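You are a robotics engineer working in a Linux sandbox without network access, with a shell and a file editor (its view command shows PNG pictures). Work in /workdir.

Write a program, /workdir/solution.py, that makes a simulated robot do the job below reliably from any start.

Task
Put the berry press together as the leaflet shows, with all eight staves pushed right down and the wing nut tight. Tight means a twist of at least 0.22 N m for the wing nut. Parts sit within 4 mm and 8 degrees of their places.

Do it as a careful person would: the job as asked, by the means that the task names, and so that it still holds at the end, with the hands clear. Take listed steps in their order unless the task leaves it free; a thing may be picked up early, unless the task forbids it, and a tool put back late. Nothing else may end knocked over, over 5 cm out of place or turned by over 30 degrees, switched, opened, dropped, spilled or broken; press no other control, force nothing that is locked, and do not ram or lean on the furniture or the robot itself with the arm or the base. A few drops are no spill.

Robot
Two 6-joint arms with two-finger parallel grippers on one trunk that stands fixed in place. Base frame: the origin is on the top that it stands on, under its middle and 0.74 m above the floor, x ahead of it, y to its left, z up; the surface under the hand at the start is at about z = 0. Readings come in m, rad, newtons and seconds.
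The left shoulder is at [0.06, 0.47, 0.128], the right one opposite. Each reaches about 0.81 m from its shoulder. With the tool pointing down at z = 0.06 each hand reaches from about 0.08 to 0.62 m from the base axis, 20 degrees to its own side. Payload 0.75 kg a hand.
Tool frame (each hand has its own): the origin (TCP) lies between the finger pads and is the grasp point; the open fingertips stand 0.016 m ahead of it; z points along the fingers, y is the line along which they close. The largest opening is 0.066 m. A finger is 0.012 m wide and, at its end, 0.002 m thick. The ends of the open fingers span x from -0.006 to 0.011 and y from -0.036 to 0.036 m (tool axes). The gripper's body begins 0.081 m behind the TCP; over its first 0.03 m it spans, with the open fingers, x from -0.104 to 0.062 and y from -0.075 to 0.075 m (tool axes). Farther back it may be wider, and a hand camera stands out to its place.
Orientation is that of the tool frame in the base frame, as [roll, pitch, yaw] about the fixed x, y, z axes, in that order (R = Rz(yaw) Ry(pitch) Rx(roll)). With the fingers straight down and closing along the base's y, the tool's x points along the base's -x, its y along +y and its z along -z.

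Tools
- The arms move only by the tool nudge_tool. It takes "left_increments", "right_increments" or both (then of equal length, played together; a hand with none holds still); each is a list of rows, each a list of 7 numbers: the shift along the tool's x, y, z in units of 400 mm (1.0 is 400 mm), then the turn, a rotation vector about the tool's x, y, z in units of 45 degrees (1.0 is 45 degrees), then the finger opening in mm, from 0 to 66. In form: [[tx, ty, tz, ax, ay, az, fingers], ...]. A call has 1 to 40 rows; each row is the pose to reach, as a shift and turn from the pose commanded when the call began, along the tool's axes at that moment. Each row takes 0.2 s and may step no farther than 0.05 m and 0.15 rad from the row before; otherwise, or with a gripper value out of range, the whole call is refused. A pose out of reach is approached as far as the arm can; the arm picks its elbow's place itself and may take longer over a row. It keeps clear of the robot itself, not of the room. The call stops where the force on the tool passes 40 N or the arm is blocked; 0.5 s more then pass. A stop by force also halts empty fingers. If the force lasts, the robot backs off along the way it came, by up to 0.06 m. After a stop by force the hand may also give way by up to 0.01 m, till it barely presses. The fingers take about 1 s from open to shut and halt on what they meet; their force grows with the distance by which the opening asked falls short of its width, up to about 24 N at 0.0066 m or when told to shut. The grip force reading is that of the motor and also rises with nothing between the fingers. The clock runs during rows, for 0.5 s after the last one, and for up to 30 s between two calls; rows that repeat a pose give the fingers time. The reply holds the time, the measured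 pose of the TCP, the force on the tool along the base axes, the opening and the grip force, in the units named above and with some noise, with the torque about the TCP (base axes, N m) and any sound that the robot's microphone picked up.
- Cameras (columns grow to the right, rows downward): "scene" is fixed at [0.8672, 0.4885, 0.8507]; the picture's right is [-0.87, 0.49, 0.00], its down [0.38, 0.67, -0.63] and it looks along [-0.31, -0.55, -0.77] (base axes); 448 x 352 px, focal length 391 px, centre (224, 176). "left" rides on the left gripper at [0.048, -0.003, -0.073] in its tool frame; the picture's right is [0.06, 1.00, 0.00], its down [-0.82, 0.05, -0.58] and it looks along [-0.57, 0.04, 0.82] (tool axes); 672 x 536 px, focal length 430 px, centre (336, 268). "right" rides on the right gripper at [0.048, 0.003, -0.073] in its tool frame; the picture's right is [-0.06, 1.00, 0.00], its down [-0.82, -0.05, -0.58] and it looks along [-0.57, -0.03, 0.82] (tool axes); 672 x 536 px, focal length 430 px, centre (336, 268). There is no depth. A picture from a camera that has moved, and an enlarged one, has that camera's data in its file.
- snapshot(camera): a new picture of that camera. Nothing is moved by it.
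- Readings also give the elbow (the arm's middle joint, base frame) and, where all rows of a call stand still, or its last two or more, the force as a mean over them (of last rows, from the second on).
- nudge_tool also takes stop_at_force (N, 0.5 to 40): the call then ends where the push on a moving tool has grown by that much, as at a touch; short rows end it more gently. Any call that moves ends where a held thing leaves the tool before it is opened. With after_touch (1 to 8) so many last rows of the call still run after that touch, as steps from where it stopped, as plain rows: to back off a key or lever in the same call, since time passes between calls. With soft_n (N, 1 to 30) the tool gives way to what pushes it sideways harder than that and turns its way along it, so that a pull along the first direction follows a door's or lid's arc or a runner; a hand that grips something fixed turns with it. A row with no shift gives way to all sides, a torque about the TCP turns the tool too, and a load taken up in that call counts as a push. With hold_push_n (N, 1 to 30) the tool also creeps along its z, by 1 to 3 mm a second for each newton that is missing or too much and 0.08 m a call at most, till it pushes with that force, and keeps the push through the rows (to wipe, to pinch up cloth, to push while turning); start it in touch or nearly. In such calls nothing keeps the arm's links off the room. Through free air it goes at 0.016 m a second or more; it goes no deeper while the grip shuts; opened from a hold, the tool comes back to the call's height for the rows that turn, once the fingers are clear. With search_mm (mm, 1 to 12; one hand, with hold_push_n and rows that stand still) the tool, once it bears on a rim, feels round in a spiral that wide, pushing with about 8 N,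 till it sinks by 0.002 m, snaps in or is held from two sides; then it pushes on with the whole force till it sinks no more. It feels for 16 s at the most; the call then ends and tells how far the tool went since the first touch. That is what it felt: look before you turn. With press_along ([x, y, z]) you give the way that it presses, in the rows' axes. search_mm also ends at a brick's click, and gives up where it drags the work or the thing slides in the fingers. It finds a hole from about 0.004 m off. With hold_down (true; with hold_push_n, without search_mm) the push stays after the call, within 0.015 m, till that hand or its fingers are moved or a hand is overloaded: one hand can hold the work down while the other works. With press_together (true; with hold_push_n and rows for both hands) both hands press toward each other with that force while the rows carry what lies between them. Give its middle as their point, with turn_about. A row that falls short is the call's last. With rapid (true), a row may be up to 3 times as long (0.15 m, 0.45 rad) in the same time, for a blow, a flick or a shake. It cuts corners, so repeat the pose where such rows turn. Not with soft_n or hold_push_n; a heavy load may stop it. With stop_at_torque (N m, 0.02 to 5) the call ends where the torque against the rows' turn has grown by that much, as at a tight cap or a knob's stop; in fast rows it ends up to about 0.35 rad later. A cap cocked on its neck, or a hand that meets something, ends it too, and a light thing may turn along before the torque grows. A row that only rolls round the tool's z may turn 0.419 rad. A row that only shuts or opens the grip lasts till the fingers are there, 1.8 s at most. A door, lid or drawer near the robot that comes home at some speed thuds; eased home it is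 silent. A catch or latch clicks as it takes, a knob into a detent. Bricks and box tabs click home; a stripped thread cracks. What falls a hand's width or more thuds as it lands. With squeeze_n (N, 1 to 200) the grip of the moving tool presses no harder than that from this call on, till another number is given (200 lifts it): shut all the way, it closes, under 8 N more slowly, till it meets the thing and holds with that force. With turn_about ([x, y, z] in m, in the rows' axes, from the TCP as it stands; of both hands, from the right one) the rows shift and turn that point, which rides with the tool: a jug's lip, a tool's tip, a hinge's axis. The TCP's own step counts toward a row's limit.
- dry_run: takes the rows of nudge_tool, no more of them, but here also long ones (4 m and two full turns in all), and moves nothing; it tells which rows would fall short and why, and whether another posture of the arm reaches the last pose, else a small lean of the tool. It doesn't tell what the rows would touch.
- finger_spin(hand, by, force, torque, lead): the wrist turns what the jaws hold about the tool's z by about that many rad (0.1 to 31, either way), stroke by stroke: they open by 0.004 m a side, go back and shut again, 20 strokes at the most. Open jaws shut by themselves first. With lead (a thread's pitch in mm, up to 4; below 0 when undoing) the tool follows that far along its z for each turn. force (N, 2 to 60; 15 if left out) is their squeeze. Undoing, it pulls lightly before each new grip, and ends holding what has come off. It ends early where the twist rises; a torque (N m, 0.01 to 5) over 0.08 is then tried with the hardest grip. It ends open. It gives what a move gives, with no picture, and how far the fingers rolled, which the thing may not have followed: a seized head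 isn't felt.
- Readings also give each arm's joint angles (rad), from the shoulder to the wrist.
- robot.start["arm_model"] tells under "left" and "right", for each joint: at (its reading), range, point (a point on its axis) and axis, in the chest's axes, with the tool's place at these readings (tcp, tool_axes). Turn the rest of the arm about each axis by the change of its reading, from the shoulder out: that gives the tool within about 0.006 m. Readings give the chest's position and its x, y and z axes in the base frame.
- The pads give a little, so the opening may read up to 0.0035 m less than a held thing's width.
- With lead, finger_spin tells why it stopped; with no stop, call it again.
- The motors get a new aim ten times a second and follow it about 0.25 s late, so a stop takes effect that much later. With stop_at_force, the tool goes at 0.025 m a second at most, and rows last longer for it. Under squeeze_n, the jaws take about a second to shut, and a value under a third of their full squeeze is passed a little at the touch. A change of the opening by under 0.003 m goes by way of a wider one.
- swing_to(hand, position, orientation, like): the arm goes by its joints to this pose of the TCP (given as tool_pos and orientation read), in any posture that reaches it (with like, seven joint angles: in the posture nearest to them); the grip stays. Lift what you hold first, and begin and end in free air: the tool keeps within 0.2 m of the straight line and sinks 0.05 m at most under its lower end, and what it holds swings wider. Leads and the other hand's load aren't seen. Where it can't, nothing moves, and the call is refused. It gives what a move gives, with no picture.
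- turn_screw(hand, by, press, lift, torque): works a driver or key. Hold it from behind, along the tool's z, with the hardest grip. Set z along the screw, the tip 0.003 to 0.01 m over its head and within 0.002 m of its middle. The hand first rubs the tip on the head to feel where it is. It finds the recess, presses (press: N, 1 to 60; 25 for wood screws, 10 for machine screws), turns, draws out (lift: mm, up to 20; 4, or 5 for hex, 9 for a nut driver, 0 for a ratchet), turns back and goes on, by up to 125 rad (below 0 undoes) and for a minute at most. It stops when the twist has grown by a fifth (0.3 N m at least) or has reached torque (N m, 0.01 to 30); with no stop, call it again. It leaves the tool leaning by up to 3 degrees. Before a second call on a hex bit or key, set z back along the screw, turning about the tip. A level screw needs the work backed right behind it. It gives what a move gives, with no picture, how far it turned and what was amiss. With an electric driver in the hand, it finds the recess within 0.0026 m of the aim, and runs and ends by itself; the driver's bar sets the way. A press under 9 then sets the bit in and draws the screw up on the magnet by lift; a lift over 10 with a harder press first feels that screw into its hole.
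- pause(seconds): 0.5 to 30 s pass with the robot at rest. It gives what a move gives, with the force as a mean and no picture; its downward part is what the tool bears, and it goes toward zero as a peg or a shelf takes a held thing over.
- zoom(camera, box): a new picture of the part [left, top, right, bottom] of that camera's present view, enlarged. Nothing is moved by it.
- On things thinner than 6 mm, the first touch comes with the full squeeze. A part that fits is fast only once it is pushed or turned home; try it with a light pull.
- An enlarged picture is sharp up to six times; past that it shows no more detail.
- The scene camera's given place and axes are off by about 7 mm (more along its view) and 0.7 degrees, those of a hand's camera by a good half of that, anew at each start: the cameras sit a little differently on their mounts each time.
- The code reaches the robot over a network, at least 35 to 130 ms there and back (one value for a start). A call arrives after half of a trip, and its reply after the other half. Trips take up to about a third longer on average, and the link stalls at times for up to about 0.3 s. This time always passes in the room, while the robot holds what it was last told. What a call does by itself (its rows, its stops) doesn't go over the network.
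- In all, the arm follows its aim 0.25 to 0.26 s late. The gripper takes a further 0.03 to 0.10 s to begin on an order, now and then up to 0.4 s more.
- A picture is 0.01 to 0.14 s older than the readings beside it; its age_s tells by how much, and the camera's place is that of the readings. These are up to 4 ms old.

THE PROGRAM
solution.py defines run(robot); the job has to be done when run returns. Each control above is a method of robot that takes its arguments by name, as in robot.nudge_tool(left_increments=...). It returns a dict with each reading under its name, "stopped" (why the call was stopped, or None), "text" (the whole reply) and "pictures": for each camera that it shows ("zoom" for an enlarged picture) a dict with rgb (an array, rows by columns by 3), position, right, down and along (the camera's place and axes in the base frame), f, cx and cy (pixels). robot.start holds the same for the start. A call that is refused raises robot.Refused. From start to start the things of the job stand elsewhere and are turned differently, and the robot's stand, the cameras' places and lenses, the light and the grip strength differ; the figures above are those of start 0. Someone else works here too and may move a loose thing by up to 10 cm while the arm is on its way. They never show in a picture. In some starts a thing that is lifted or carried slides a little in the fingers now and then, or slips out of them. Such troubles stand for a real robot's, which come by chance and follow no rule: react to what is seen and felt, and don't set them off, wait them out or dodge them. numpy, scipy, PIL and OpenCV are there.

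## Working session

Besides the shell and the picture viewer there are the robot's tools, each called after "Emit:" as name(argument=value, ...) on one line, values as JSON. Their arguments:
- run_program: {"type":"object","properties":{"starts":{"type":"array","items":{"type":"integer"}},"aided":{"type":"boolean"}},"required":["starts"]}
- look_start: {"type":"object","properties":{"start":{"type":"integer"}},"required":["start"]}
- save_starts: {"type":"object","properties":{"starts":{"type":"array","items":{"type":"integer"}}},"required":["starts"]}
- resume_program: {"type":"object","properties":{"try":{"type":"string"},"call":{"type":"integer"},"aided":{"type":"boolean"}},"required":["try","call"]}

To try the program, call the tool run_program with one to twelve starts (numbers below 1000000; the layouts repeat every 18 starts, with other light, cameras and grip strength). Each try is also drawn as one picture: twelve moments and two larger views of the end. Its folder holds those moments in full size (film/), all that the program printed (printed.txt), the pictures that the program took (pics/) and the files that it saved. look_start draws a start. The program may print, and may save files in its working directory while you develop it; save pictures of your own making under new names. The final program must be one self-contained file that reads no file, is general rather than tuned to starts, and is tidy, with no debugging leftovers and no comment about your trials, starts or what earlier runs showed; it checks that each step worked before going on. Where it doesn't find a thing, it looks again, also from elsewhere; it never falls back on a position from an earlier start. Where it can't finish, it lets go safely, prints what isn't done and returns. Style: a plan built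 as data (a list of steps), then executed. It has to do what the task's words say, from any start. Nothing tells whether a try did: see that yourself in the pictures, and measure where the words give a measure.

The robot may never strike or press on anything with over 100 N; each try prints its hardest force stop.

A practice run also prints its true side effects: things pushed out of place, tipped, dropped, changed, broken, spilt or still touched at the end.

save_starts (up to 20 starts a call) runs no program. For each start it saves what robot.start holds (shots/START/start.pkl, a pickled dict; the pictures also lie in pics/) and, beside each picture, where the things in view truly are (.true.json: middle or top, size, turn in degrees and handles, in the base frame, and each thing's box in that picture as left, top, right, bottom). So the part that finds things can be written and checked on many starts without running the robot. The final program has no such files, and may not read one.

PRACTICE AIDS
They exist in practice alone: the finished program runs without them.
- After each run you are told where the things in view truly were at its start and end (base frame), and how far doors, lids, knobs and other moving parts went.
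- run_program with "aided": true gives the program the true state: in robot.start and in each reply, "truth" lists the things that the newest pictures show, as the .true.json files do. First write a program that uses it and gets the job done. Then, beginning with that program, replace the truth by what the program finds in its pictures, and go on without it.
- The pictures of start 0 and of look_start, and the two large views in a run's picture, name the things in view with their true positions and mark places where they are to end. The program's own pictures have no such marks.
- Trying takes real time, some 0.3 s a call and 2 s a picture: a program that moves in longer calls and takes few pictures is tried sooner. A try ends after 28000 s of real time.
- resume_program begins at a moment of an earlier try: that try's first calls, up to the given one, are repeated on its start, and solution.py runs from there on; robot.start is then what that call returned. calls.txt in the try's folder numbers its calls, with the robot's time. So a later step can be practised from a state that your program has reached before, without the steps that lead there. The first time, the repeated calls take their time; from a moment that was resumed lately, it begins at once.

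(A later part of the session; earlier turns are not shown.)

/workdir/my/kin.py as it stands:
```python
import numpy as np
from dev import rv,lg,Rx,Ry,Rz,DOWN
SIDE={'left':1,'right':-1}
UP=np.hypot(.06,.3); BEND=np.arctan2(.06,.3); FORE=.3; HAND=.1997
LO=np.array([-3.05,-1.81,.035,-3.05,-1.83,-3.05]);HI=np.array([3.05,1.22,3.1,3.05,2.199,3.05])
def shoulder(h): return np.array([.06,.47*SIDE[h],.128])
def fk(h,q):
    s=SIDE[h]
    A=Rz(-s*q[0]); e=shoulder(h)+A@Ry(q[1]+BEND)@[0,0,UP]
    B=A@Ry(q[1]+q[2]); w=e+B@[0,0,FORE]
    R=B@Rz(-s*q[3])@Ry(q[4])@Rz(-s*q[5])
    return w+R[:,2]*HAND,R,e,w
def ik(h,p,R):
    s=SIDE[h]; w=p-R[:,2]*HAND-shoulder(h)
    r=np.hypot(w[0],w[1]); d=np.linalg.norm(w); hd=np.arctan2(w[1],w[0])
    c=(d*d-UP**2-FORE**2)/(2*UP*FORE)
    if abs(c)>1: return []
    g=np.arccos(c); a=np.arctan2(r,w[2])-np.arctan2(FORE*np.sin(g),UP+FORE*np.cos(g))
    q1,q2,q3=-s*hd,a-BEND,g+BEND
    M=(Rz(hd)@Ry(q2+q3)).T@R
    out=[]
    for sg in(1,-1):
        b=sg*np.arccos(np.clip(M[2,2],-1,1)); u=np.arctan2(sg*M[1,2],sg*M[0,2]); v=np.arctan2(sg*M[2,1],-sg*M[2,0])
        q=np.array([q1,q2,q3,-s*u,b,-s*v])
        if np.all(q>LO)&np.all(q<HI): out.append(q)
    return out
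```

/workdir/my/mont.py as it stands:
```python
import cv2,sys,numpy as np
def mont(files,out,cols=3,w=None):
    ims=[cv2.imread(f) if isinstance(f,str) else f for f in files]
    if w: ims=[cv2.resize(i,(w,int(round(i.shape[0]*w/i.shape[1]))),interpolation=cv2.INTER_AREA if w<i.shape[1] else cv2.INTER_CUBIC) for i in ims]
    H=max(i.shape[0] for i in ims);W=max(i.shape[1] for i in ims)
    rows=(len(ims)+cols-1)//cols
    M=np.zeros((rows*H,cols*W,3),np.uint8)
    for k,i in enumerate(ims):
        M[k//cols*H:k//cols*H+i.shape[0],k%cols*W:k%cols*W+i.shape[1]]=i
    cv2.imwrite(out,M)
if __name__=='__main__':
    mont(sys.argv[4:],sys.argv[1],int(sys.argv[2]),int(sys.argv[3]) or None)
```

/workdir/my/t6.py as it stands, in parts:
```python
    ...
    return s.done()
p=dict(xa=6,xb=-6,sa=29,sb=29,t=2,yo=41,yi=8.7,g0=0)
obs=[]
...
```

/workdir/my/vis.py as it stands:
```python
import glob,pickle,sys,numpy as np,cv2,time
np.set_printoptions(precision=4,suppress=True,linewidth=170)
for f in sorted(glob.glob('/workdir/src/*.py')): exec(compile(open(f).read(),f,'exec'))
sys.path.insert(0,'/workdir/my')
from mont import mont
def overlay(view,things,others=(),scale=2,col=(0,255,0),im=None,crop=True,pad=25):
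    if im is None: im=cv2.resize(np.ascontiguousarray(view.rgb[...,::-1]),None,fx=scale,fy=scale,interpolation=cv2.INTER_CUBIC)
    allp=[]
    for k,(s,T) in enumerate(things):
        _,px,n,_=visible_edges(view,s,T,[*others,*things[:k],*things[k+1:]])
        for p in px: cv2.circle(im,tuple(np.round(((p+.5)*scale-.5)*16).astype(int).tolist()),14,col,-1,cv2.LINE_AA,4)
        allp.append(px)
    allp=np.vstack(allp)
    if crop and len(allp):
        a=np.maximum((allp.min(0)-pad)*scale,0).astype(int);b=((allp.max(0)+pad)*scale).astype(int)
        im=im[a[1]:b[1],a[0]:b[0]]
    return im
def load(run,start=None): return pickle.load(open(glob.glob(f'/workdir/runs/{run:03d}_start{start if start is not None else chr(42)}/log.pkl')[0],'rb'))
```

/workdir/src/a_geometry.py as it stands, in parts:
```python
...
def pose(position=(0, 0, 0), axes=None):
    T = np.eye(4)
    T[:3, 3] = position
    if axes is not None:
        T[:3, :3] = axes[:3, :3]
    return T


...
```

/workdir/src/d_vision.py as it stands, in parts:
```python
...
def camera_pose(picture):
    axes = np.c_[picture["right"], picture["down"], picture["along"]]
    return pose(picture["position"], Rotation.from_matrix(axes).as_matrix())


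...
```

View /workdir/my/a.png

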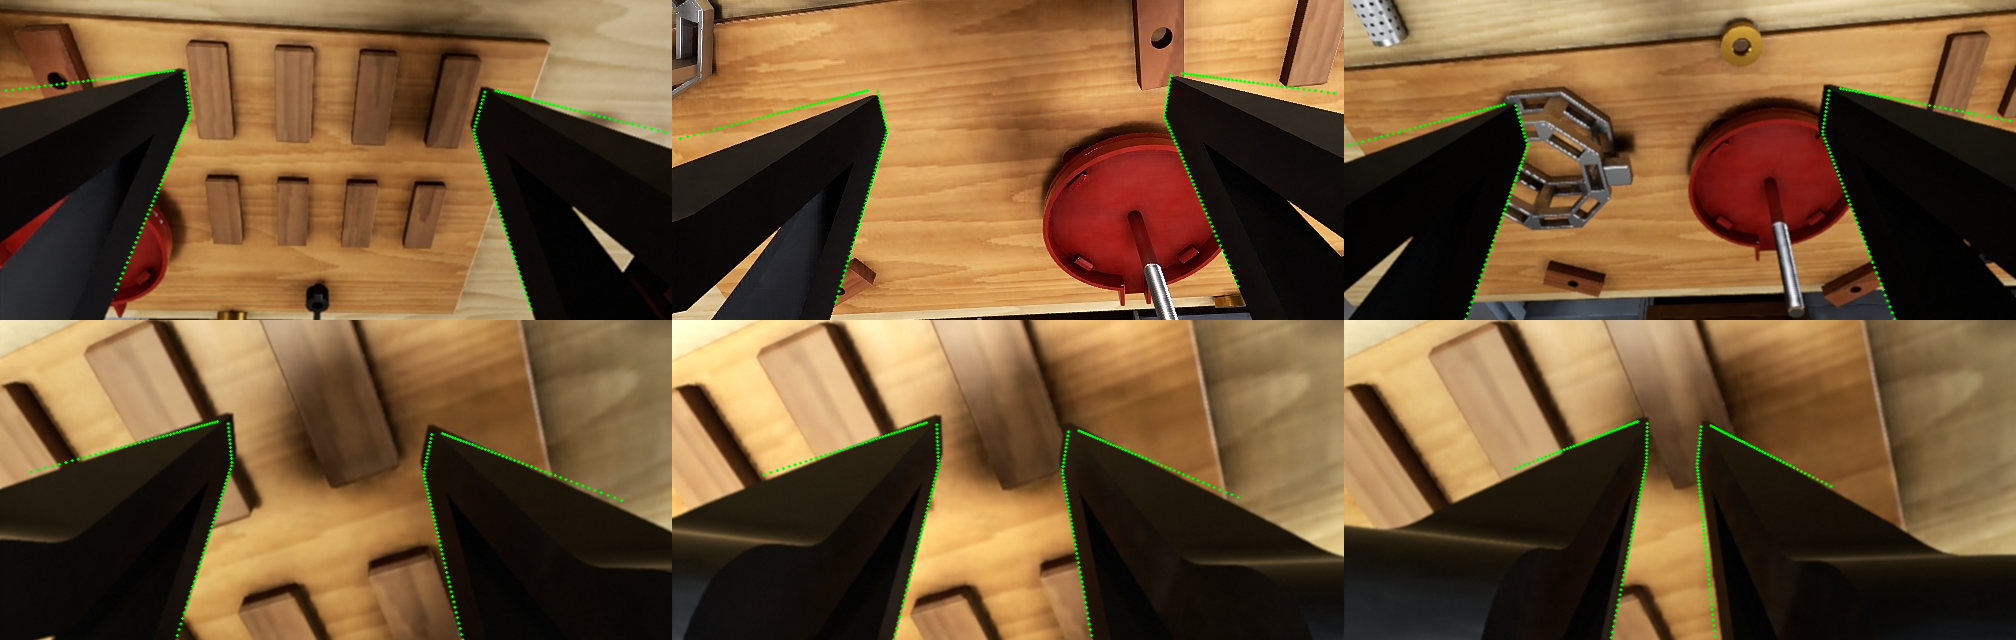

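```bash
cd /workdir/my; cat > t7.py <<'E'
from vis import *
import kin
for i in range(6):
    d=pickle.load(open(f'../shots/{i}/start.pkl','rb')); o=[]
    for h in('left','right'):
        Y=pose(d[h+'_tool_pos'],Rotation.from_euler('xyz',d[h+'_orientation']).as_matrix()); m=d['arm_model'][h]
        p,R,_,_=kin.fk(h,np.delete(m['at'],2))
        o+=[((inv(Y)@camera_pose(d['pictures'][h]))[:3,3]*1000).round(1),((p-Y[:3,3])*1000).round(1),((p-m['tcp']-[0,0,.128])*1000).round(1)]
    print(*o)
for st in(12,15):
  for h in('left','right'):
    o=[]
    for l in load(7,st):
        if l['cam']==h:
            d=l['state'];Y=pose(d[h+'_tool_pos'],Rotation.from_euler('xyz',d[h+'_orientation']).as_matrix())
            o.append((inv(Y)@camera_pose(l['pic']))[:3,3]*1000)
    print(st,h,np.median(o,0),np.std(o,0))
E
python3 t7.py
sed -i "s/p=dict(xa=6,xb=-6,sa=29,sb=29,t=2,yo=41,yi=8.7,g0=0)/p=dict(xa=6.5,xb=-5.5,sa=20,sb=36,t=1.5,yo=41,yi=8.7,g0=0)/" t6.py; python3 t6.py | grep -v "^ *\[\[\? *-\?0\.[0-9]* .*\]$"
```

```text
[ 47.3  -2.9 -73.3] [ 0.2 -0.3 -0.2] [ 0.3 -0.3 -0.1] [ 48.1   3.1 -72.6] [ 0.2  0.6 -0.1] [ 0.2  0.4 -0.2]
[ 47.6  -2.1 -74.1] [ 0.1 -0.2  0.2] [ 0.2 -0.3 -0. ] [ 47.6   2.7 -72.3] [ 0.3  0.6 -0.1] [ 0.1  0.3 -0.2]
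[ 47.9  -2.3 -73.2] [ 0.2 -0.  -0.1] [ 0.2 -0.3  0. ] [ 47.6   2.7 -72.5] [ 0.1  0.2 -0.3] [ 0.1  0.3 -0.3]
[ 47.6  -3.5 -73.9] [ 0.1 -0.3  0.1] [ 0.2 -0.3 -0. ] [ 48.2   3.1 -72. ] [ 0.2  0.3 -0.3] [ 0.2  0.3 -0.2]
[ 47.4  -2.9 -73.9] [ 0.1 -0.3  0.1] [ 0.2 -0.3  0. ] [ 48.    2.6 -72.5] [0.3 0.3 0. ] [ 0.2  0.3 -0.1]
[ 47.9  -3.5 -73.8] [ 0.3 -0.1 -0. ] [ 0.3 -0.2 -0. ] [ 47.4   3.2 -72. ] [ 0.3 -0.1  0. ] [ 0.3 -0.   0.1]
12 left [ 47.9583  -3.3639 -73.8117] [0.3956 0.3574 0.1891]
12 right [ 47.6065   2.9912 -72.1759] [0.4182 0.3375 0.1742]
15 left [ 47.0871  -2.9952 -73.769 ] [0.3289 0.4516 0.3578]
15 right [ 47.9807   3.1144 -72.2957] [0.3685 0.3889 0.2456]
0.82 0.77 0.81 0.64 0.79 0.80 0.82 0.58 0.74 0.79 0.80 0.80 0.81 0.81 0.84 0.81 0.69 0.75 0.52 0.81 0.84 0.74 0.83 0.58 0.79 0.78 0.68 0.79 0.79 0.81 0.82 0.79 0.82 0.81 0.81 0.53 {'xa': 6.5, 'xb': -5.1, 'sa': 20.54, 'sb': 34.48, 't': 1.15, 'yo': 39.65, 'yi': 8.7, 'g0': 0.0} [0.84 0.81 0.83 0.67 0.83 0.84 0.83 0.56 0.81 0.84 0.84 0.84 0.84 0.83 0.86 0.86 0.74 0.81 0.6  0.84 0.87 0.76 0.84 0.54 0.81 0.82 0.69 0.82 0.82 0.83 0.85 0.83 0.81
 0.84 0.85 0.56]
[-2.785   0.2739  0.6712 -0.0119  0.3995 -0.0187] [2.5804 2.6198 3.8572 0.1408 0.2155 0.2003]
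66.10000000000001 0.8509614648519513 [ 0.7265 -1.294  -4.3845  0.0992 -0.5206  0.3571]
43.8 0.7899741466336788 [ 1.5528 -1.9475 -4.9659 -0.0312 -0.6258  0.2414]
27.900000000000002 0.7830194430453309 [ 2.2456 -1.8122 -5.9136 -0.166  -0.7484  0.1608]
11.9 0.6214488327897556 [ 0.9105 -1.9579 -3.7759 -0.0901 -0.3595  0.0889]
```

View /workdir/my/a.png

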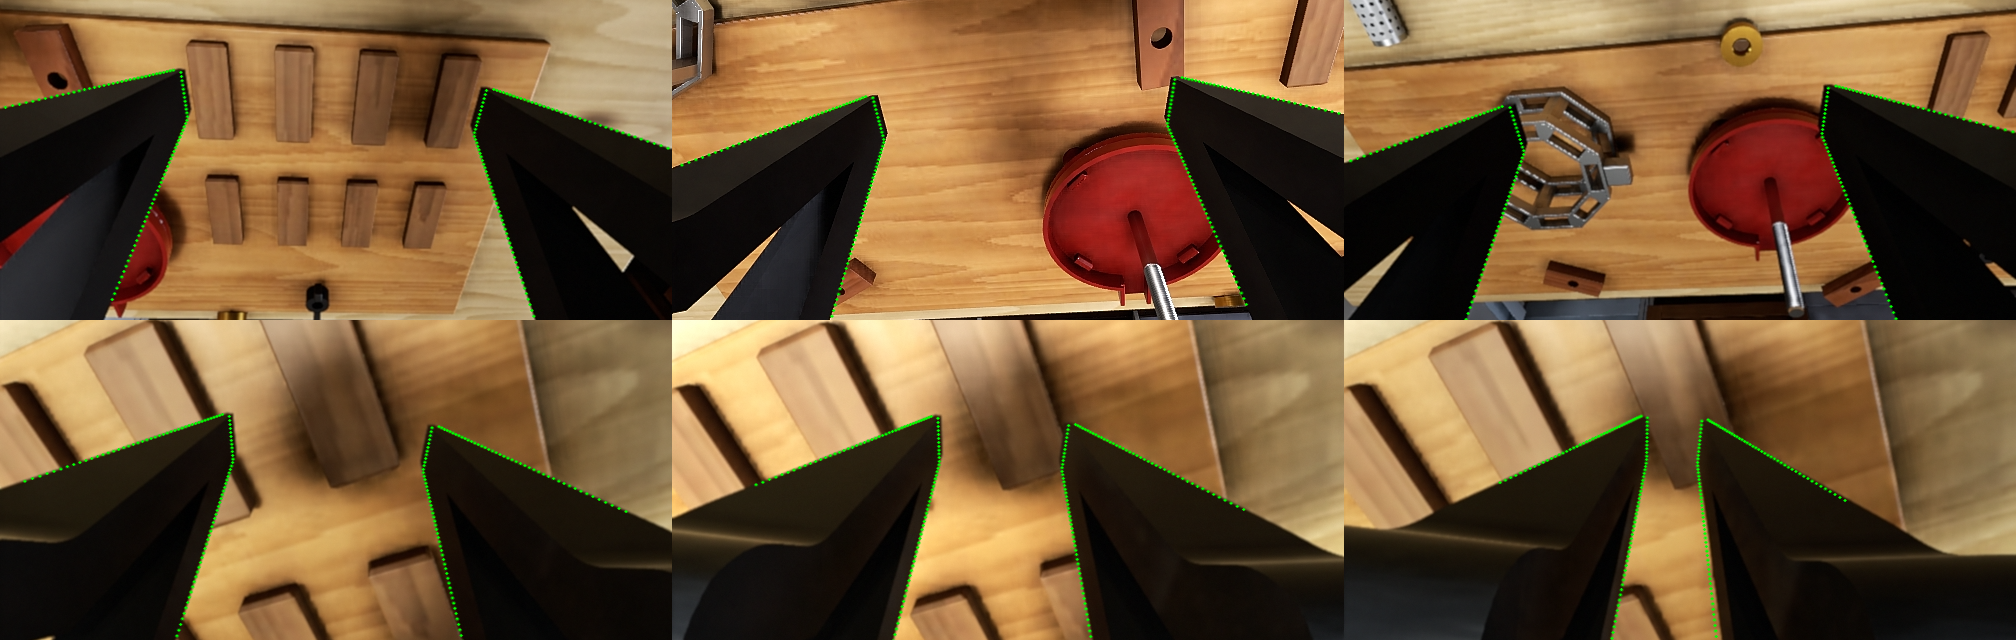

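```bash
cd /workdir; ls; ls src my runs; cat src/a_geometry.py src/b_shapes.py
```

```text
my
pics
runs
shots
solution.py
src
start0
my:
__pycache__
a.png
b.png
cad.py
cal.pkl
dev.py
kin.py
leaf.png
mont.py
scenes0.png
scenes1.png
t1.py
t2.py
t3.py
t4.py
t5.py
t6.py
t7.py
vis.py

runs:
002_start1
003_start17
004_start17
005_start12
006_start12
007_start12
007_start15
008_start12

src:
a_geometry.py
b_shapes.py
d_vision.py
import itertools

import cv2
import numpy as np
from scipy.spatial.transform import Rotation

MM = 0.001
DEG = np.pi / 180
EX, EY, EZ = np.eye(3)


# ---------------------------------------------------------------- poses (4 x 4 matrices)

def rot(vector):
    return Rotation.from_rotvec(vector).as_matrix()


def rotvec(matrix):
    return Rotation.from_matrix(matrix[:3, :3]).as_rotvec()


def pose(position=(0, 0, 0), axes=None):
    T = np.eye(4)
    T[:3, 3] = position
    if axes is not None:
        T[:3, :3] = axes[:3, :3]
    return T


def shift(x=0.0, y=0.0, z=0.0):
    return pose((x, y, z))


def turn(axis, angle):
    return pose(axes=rot(np.asarray(axis, float) * angle))


def inv(T):
    return pose(-T[:3, :3].T @ T[:3, 3], T[:3, :3].T)


def apply(T, points):
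    return np.asarray(points) @ T[:3, :3].T + T[:3, 3]


def nudged(T, step):
    """T shifted by step[:3] and turned about its own origin by step[3:], both in the outer frame's axes."""
    return pose(T[:3, 3] + step[:3], rot(step[3:]) @ T[:3, :3])


def step_between(A, B):
    """The step with nudged(A, step) == B."""
    return np.r_[B[:3, 3] - A[:3, 3], rotvec(B[:3, :3] @ A[:3, :3].T)]


def moved(T, offset):
    return pose(T[:3, 3] + offset, T)


def norm(v):
    return float(np.linalg.norm(v))


def unit(v):
    v = np.asarray(v, float)
    return v / np.maximum(np.linalg.norm(v, axis=-1, keepdims=True), 1e-12)


def wrap(angle, period=2 * np.pi):
    return (angle + period / 2) % period - period / 2


def heading_of(v):
    return float(np.arctan2(v[1], v[0]))


def angle_between(a, b):
    return float(np.arccos(np.clip(unit(a) @ unit(b), -1, 1)))


def aligning(a, b):
    """The smallest rotation that takes direction a to direction b."""
    axis = np.cross(a, b)
    return rot(unit(axis) * angle_between(a, b))


# ---------------------------------------------------------------- shapes of the parts

SHARP, OUTLINE, HOLLOW = 0, 1, 2


class Shape:
    """Points along a thing's edges, with the faces that meet there, and convex solids that can hide them."""

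    def __init__(self, name, spacing=2 * MM):
        self.name, self.spacing = name, spacing
        self.rows, self.solids, self.corners = [], [], []

    def edge(self, a, b, face1, face2, kind=SHARP, T=np.eye(4)):
        a, b = apply(T, [a, b])
        count = max(1, round(norm(b - a) / self.spacing))
        for k in range(count):
            self.rows.append(np.r_[a + (b - a) * (k + 0.5) / count, unit(b - a),
                                   T[:3, :3] @ unit(face1), T[:3, :3] @ unit(face2), kind])

    def loop(self, outline, z, up, hole=False, kind=SHARP, T=np.eye(4)):
        """The rim of a counter-clockwise outline on a face that looks up (1) or down (-1)."""
        for a, b in zip(outline, np.roll(outline, -1, 0)):
            side = np.array([b[1] - a[1], a[0] - b[0], 0]) * (-1 if hole else 1)
            self.edge([*a, z], [*b, z], up * EZ, side, kind, T)

    def solid(self, outline, low, high, T=np.eye(4)):
        outline = np.asarray(outline, float)
        along = np.roll(outline, -1, 0) - outline
        sides = unit(np.c_[along[:, 1], -along[:, 0], np.zeros(len(along))])
        normals = np.vstack([sides, EZ, -EZ]) @ T[:3, :3].T
        offsets = np.r_[(sides[:, :2] * outline).sum(1), high, -low] + normals @ T[:3, 3]
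        self.solids.append((normals, offsets))
        self.corners.append(apply(T, [[*p, z] for z in (low, high) for p in outline]))
        return sides

    def prism(self, outline, low, high, T=np.eye(4), smooth=False, rims=(True, True), uprights=True):
        sides = self.solid(outline, low, high, T)
        for wanted, z, up in zip(rims, (low, high), (-1, 1)):
            if wanted:
                self.loop(outline, z, up, T=T)
        for k, p in enumerate(outline if uprights else []):
            self.edge([*p, low], [*p, high], sides[k - 1], sides[k], OUTLINE if smooth else SHARP, T)

    def cylinder(self, radius, low, high, T=np.eye(4), rims=(True, True)):
        count = int(np.clip(2 * np.pi * radius / self.spacing, 24, 64))
        self.prism(circle(radius, count), low, high, T, True, rims)

    def bore(self, radius, low, high):
        self.loop(circle(radius), low, -1, True)
        self.loop(circle(radius), high, 1, True)

    def done(self):
        rows = np.array(self.rows)
        self.points, self.tangents, self.face1, self.face2 = (rows[:, k:k + 3] for k in (0, 3, 6, 9))
        self.kind = rows[:, 12]
        corners = np.vstack(self.corners)
        self.low, self.high = corners.min(0), corners.max(0)
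        self.radius = np.linalg.norm(corners, axis=1).max()
        return self

    def facing(self, eye):
        """Which edge points an eye (in the shape's frame) would see if nothing were in between."""
        to_eye = unit(eye - self.points)
        a, b = (to_eye * self.face1).sum(1), (to_eye * self.face2).sum(1)
        return np.where(self.kind == SHARP, np.maximum(a, b) > 0.03,
                        np.where(self.kind == OUTLINE, a * b < 0, np.minimum(a, b) > 0.03))

    def hides(self, points, eye, grow=-0.3 * MM):
        """Which points the solids hide from the eye, all in the shape's frame."""
        hidden = np.zeros(len(points), bool)
        rays = eye - points
        for normals, offsets in self.solids:
            rate = rays @ normals.T
            rate[np.abs(rate) < 1e-12] = 1e-12
            meet = (offsets + grow - points @ normals.T) / rate
            enter = np.where(rate < 0, meet, 0).max(1)
            leave = np.where(rate > 0, meet, 1).min(1)
            hidden |= np.maximum(enter, 0) < np.minimum(leave, 1)
        return hidden


def circle(radius, count=24, start=0.0):
    angles = start + np.arange(count) * 2 * np.pi / count
    return radius * np.c_[np.cos(angles), np.sin(angles)]


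def octagon(apothem):
    return circle(apothem / np.cos(np.pi / 8), 8, np.pi / 8)


def rectangle(x0, x1, y0, y1):
    return np.array([[x0, y0], [x1, y0], [x1, y1], [x0, y1]])


def centred(length, width):
    return rectangle(-length / 2, length / 2, -width / 2, width / 2)
```

```bash
cd /workdir; cat src/d_vision.py; cat my/vis.py; cat my/kin.py
```

```text
# ---------------------------------------------------------------- fitting shapes to pictures

BINS = 12


class View:
    """A picture, its camera's pose (x right, y down, z along) and maps of its edges."""

    def __init__(self, picture, camera=None, mask=None):
        self.rgb = np.asarray(picture["rgb"])
        self.f, self.centre = picture["f"], np.array([picture["cx"], picture["cy"]]) - 0.5
        self.camera = camera_pose(picture) if camera is None else camera
        self.height, self.width = self.rgb.shape[:2]
        self.mask = mask
        self.colour = cv2.GaussianBlur(self.rgb.astype(np.float32), (0, 0), 0.9)
        gain = 0.125 / (cv2.GaussianBlur(self.colour, (0, 0), 7) + 30)
        self.gx = cv2.Sobel(self.colour, cv2.CV_32F, 1, 0) * gain
        self.gy = cv2.Sobel(self.colour, cv2.CV_32F, 0, 1) * gain
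        self.maps = {}

    @property
    def eye(self):
        return self.camera[:3, 3]

    def project(self, points):
        local = (np.asarray(points) - self.eye) @ self.camera[:3, :3]
        return self.centre + self.f * local[..., :2] / np.maximum(local[..., 2:], 1e-3)

    def rays(self, pixels):
        xy = (np.asarray(pixels, float) - self.centre) / self.f
        return np.concatenate([xy, np.ones(xy.shape[:-1] + (1,))], -1) @ self.camera[:3, :3].T

    def on_level(self, pixels, z):
        rays = self.rays(pixels)
        return self.eye + rays * (z - self.eye[2]) / np.minimum(rays[..., 2:], -1e-3)

    def shows(self, pixels, border=3):
        u, v = np.round(pixels).astype(int).T
        inside = (u >= border) & (v >= border) & (u < self.width - border) & (v < self.height - border)
        if self.mask is not None:
            inside &= ~self.mask[np.clip(v, 0, self.height - 1), np.clip(u, 0, self.width - 1)]
        return inside

    def pixel_rates(self, points):
        """How the pixels of points change as the points move: n x 2 x 3."""
        axes = self.camera[:3, :3]
        local = (points - self.eye) @ axes
        z = local[:, 2, None, None]
        return self.f / z * (axes.T[:2] - local[:, :2, None] / z * axes.T[2])

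    def edge_maps(self, blur):
        """For each direction, how much each pixel lies near an edge of that direction (0 to 1)."""
        if 0 not in self.maps:
            xx, yy, xy = (self.gx ** 2).mean(2), (self.gy ** 2).mean(2), (self.gx * self.gy).mean(2)
            size = np.sqrt(xx + yy)
            across = 0.5 * np.arctan2(2 * xy, xx - yy)
            v, u = np.indices(size.shape, np.float32)
            du, dv = np.cos(across), np.sin(across)
            beside = [cv2.remap(size, u + s * du, v + s * dv, cv2.INTER_LINEAR) for s in (-1, 1)]
            ridge = (size >= np.maximum(*beside)) * size ** 2 / (size ** 2 + EDGE_CONTRAST ** 2)
            if self.mask is not None:
                ridge[self.mask] = 0
            self.maps[0] = np.array([ridge * np.exp(-0.5 * (wrap(across - k * np.pi / BINS, np.pi) / 0.22) ** 2)
                                     for k in range(BINS)], np.float32)
        if blur not in self.maps:
            disc = cv2.getStructuringElement(cv2.MORPH_ELLIPSE, (2 * (blur // 2) + 1,) * 2)
            gain = 1.0 if blur > 1 else 2.0
            self.maps[blur] = np.array([gain * cv2.GaussianBlur(cv2.dilate(m, disc), (0, 0), 0.5 + 0.4 * blur)
                                        for m in self.maps[0]])
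        return self.maps[blur]

    def edges_across(self, pixels, normals, reach):
        """Along each normal, the offset and strength of the edge that best continues it."""
        steps = np.arange(-reach - 1, reach + 1.01, 0.5, dtype=np.float32)
        u, v = (pixels[:, :, None] + normals[:, :, None] * steps).astype(np.float32).transpose(1, 0, 2)
        gx, gy = (cv2.remap(g, u, v, cv2.INTER_LINEAR) for g in (self.gx, self.gy))
        nx, ny = normals[:, 0, None, None], normals[:, 1, None, None]
        size = np.sqrt(((gx * nx + gy * ny) ** 2).mean(2))
        skew = np.sqrt(((gx * ny - gy * nx) ** 2).mean(2))
        left, mid, right = size[:, :-2], size[:, 1:-1], size[:, 2:]
        peak = (mid >= left) & (mid > right) & (skew[:, 1:-1] < 0.6 * mid)
        strength = peak * mid ** 2 / (mid ** 2 + EDGE_CONTRAST ** 2)
        best = np.argmax(strength * np.exp(-0.5 * (steps[1:-1] / (0.6 * reach)) ** 2), 1)
        rows = np.arange(len(best))
        a, b, c = left[rows, best], mid[rows, best], right[rows, best]
        fine = np.clip(0.5 * (a - c) / np.minimum(a - 2 * b + c, -1e-9), -1, 1)
        return steps[1:-1][best] + 0.5 * fine, strength[rows, best]


EDGE_CONTRAST = 0.016


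def camera_pose(picture):
    axes = np.c_[picture["right"], picture["down"], picture["along"]]
    return pose(picture["position"], Rotation.from_matrix(axes).as_matrix())


def visible_edges(view, shape, T, others=()):
    """Edge points of a shape at T that the view shows: positions, pixels, pixel normals and pixel rates."""
    eye = apply(inv(T), view.eye)
    chosen = np.flatnonzero(shape.facing(eye))
    points = apply(T, shape.points[chosen])
    keep = view.shows(view.project(points)) & ((points - view.eye) @ view.camera[:3, 2] > 0.02)
    chosen, points = chosen[keep], points[keep]
    keep = ~shape.hides(shape.points[chosen], eye)
    for other, place in others:
        back = inv(place)
        keep[keep] = ~other.hides(apply(back, points[keep]), apply(back, view.eye))
    chosen, points = chosen[keep], points[keep]
    rates = view.pixel_rates(points)
    along = np.einsum("nij,nj->ni", rates, shape.tangents[chosen] @ T[:3, :3].T)
    keep = np.linalg.norm(along, axis=1) > 0.25 * np.linalg.norm(rates, axis=(1, 2)) / np.sqrt(2)
    normals = unit(np.c_[-along[:, 1], along[:, 0]])
    return points[keep], view.project(points[keep]), normals[keep], rates[keep]


def step_rates(points, rates, origin):
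    """How pixels change with a step (shift, turn about origin): n x 2 x 6."""
    return np.concatenate([rates, np.cross((points - origin)[:, None, :], rates)], 2)


def direction_bins(normals):
    return np.round(np.arctan2(normals[:, 1], normals[:, 0]) / np.pi * BINS).astype(int) % BINS


def gather(view, things, step, origin, others):
    """Visible edge points of things that all make the same step about origin."""
    T = pose(origin + step[:3], rot(step[3:])) @ pose(-origin)
    placed = [(shape, T @ place) for shape, place in things]
    found = [visible_edges(view, shape, place, [*others, *placed[:k], *placed[k + 1:]])
             for k, (shape, place) in enumerate(placed)]
    points, pixels, normals, rates = (np.concatenate(part) for part in zip(*found))
    return pixels, normals, step_rates(points, rates, origin + step[:3])


def search(view, things, origin, spread, others=(), count=2500):
    """A random search, from coarse to fine, for the step that lays the things' edges on the picture's."""
    random = np.random.default_rng(1)
    root = np.linalg.cholesky(spread + 1e-14 * np.eye(6))
    pixels, normals, rates = gather(view, things, np.zeros(6), origin, others)
    if len(pixels) < 12:
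        return [np.zeros(6)]
    keep = random.permutation(len(pixels))[:260]
    pixels, bins, rates = pixels[keep], direction_bins(normals[keep]), rates[keep] @ root
    stiffness = np.einsum("nia,nib->ab", rates, rates) / len(rates)
    flat = rates.reshape(-1, 6).T.astype(np.float32)

    def merit(tries, blur):
        u, v = (pixels + 0.5 + (tries.astype(np.float32) @ flat).reshape(len(tries), -1, 2)).transpose(2, 0, 1)
        u, v = np.clip(u, 0, view.width - 1).astype(np.int32), np.clip(v, 0, view.height - 1).astype(np.int32)
        return view.edge_maps(blur)[bins, v, u].mean(1) - 0.004 * (tries ** 2).sum(1)

    def distinct(tries, merits, apart, most):
        kept = []
        for k in np.argsort(-merits)[:300]:
            gaps = tries[kept] - tries[k]
            if np.all(np.einsum("na,ab,nb->n", gaps, stiffness, gaps) > apart ** 2):
                kept.append(k)
                if len(kept) == most:
                    break
        return tries[kept]

    width = np.sqrt(np.trace(stiffness))
    blurs = [b for b in (12, 6, 3, 1) if b <= max(3, width / 2)]
    tries = np.vstack([np.zeros(6), random.normal(size=(count, 6))])
    for blur, most in zip(blurs, (24, 16, 10, 6)[-len(blurs):]):
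        jitter = np.linalg.cholesky(np.linalg.inv(np.eye(6) * 2 + stiffness / (0.6 * blur + 0.5) ** 2))
        tries = distinct(tries, merit(tries, blur), blur, most)
        for scale in (1.5, 1.0, 0.6):
            more = tries[:, None] + random.normal(size=(len(tries), 50, 6)) @ jitter.T * scale
            more[:, 0] = tries
            merits = merit(more.reshape(-1, 6), blur).reshape(len(tries), -1)
            tries = more[np.arange(len(tries)), merits.argmax(1)]
    return list(distinct(tries, merit(tries, 1), 1.5, 3) @ root.T)


class Fit:
    """The outcome of a fit: the step about origin, the share of edge points matched, and the step's spread."""

    def __init__(self, step, origin, score, count, spread, information):
        self.step, self.score, self.count, self.spread, self.information = step, score, count, spread, information
        self.motion = pose(origin + step[:3], rot(step[3:])) @ pose(-origin)


def polish(view, things, origin, spread, step, others=(), reaches=(4, 3, 2, 2)):
    """Least squares on the distances between the things' edges and the picture's."""
    prior = np.linalg.inv(spread + 1e-14 * np.eye(6))
    for reach in reaches:
        pixels, normals, rates = gather(view, things, step, origin, others)
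        if len(pixels) < 12:
            return Fit(step, origin, 0.0, len(pixels), spread, np.zeros((6, 6)))
        gaps, strengths = view.edges_across(pixels, normals, reach)
        rows = np.einsum("ni,nia->na", normals, rates)
        change = np.zeros(6)
        for _ in range(4):
            left = gaps - rows @ change
            weights = strengths / (1 + (left / (0.35 * reach)) ** 2) ** 2 * min(0.5, 60 / len(gaps))
            information = rows.T @ (rows * weights[:, None])
            change = np.linalg.solve(information + prior, rows.T @ (weights * gaps) - prior @ step)
        step = np.r_[step[:3] + change[:3], rotvec(rot(change[3:]) @ rot(step[3:]))]
    score = np.mean(strengths * np.exp(-0.5 * (left / 1.2) ** 2))
    return Fit(step, origin, float(score), len(gaps), np.linalg.inv(information + prior), information)


def fit(view, things, origin, spread, others=()):
    """Moves things [(shape, pose)] as one body, within the spread (6 x 6) of a step about origin."""
    prior = np.linalg.inv(spread + 1e-14 * np.eye(6))
    fits = [polish(view, things, origin, spread, step, others) for step in search(view, things, origin, spread, others)]
    return max(fits, key=lambda f: f.score - 0.003 * f.step @ prior @ f.step)


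def spread_of(shifts, turns, axes=np.eye(3)):
    """The spread of a step from standard deviations (m, rad) along the given axes."""
    root = np.zeros((6, 6))
    root[:3, :3], root[3:, 3:] = axes[:3, :3] * shifts, axes[:3, :3] * turns
    return root @ root.T


def spread_about(spread, origin, new_origin):
    """The same spread, for steps about another point."""
    carry = np.eye(6)
    carry[:3, 3:] = np.cross(np.eye(3), new_origin - origin).T
    return carry @ spread @ carry.T
import glob,pickle,sys,numpy as np,cv2,time
np.set_printoptions(precision=4,suppress=True,linewidth=170)
for f in sorted(glob.glob('/workdir/src/*.py')): exec(compile(open(f).read(),f,'exec'))
sys.path.insert(0,'/workdir/my')
from mont import mont
def overlay(view,things,others=(),scale=2,col=(0,255,0),im=None,crop=True,pad=25):
    if im is None: im=cv2.resize(np.ascontiguousarray(view.rgb[...,::-1]),None,fx=scale,fy=scale,interpolation=cv2.INTER_CUBIC)
    allp=[]
    for k,(s,T) in enumerate(things):
        _,px,n,_=visible_edges(view,s,T,[*others,*things[:k],*things[k+1:]])
        for p in px: cv2.circle(im,tuple(np.round(((p+.5)*scale-.5)*16).astype(int).tolist()),14,col,-1,cv2.LINE_AA,4)
        allp.append(px)
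    allp=np.vstack(allp)
    if crop and len(allp):
        a=np.maximum((allp.min(0)-pad)*scale,0).astype(int);b=((allp.max(0)+pad)*scale).astype(int)
        im=im[a[1]:b[1],a[0]:b[0]]
    return im
def load(run,start=None): return pickle.load(open(glob.glob(f'/workdir/runs/{run:03d}_start{start if start is not None else chr(42)}/log.pkl')[0],'rb'))
import numpy as np
from dev import rv,lg,Rx,Ry,Rz,DOWN
SIDE={'left':1,'right':-1}
UP=np.hypot(.06,.3); BEND=np.arctan2(.06,.3); FORE=.3; HAND=.1997
LO=np.array([-3.05,-1.81,.035,-3.05,-1.83,-3.05]);HI=np.array([3.05,1.22,3.1,3.05,2.199,3.05])
def shoulder(h): return np.array([.06,.47*SIDE[h],.128])
def fk(h,q):
    s=SIDE[h]
    A=Rz(-s*q[0]); e=shoulder(h)+A@Ry(q[1]+BEND)@[0,0,UP]
    B=A@Ry(q[1]+q[2]); w=e+B@[0,0,FORE]
    R=B@Rz(-s*q[3])@Ry(q[4])@Rz(-s*q[5])
    return w+R[:,2]*HAND,R,e,w
def ik(h,p,R):
    s=SIDE[h]; w=p-R[:,2]*HAND-shoulder(h)
    r=np.hypot(w[0],w[1]); d=np.linalg.norm(w); hd=np.arctan2(w[1],w[0])
    c=(d*d-UP**2-FORE**2)/(2*UP*FORE)
    if abs(c)>1: return []
    g=np.arccos(c); a=np.arctan2(r,w[2])-np.arctan2(FORE*np.sin(g),UP+FORE*np.cos(g))
    q1,q2,q3=-s*hd,a-BEND,g+BEND
    M=(Rz(hd)@Ry(q2+q3)).T@R
    out=[]
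    for sg in(1,-1):
        b=sg*np.arccos(np.clip(M[2,2],-1,1)); u=np.arctan2(sg*M[1,2],sg*M[0,2]); v=np.arctan2(sg*M[2,1],-sg*M[2,0])
        q=np.array([q1,q2,q3,-s*u,b,-s*v])
        if np.all(q>LO)&np.all(q<HI): out.append(q)
    return out
```

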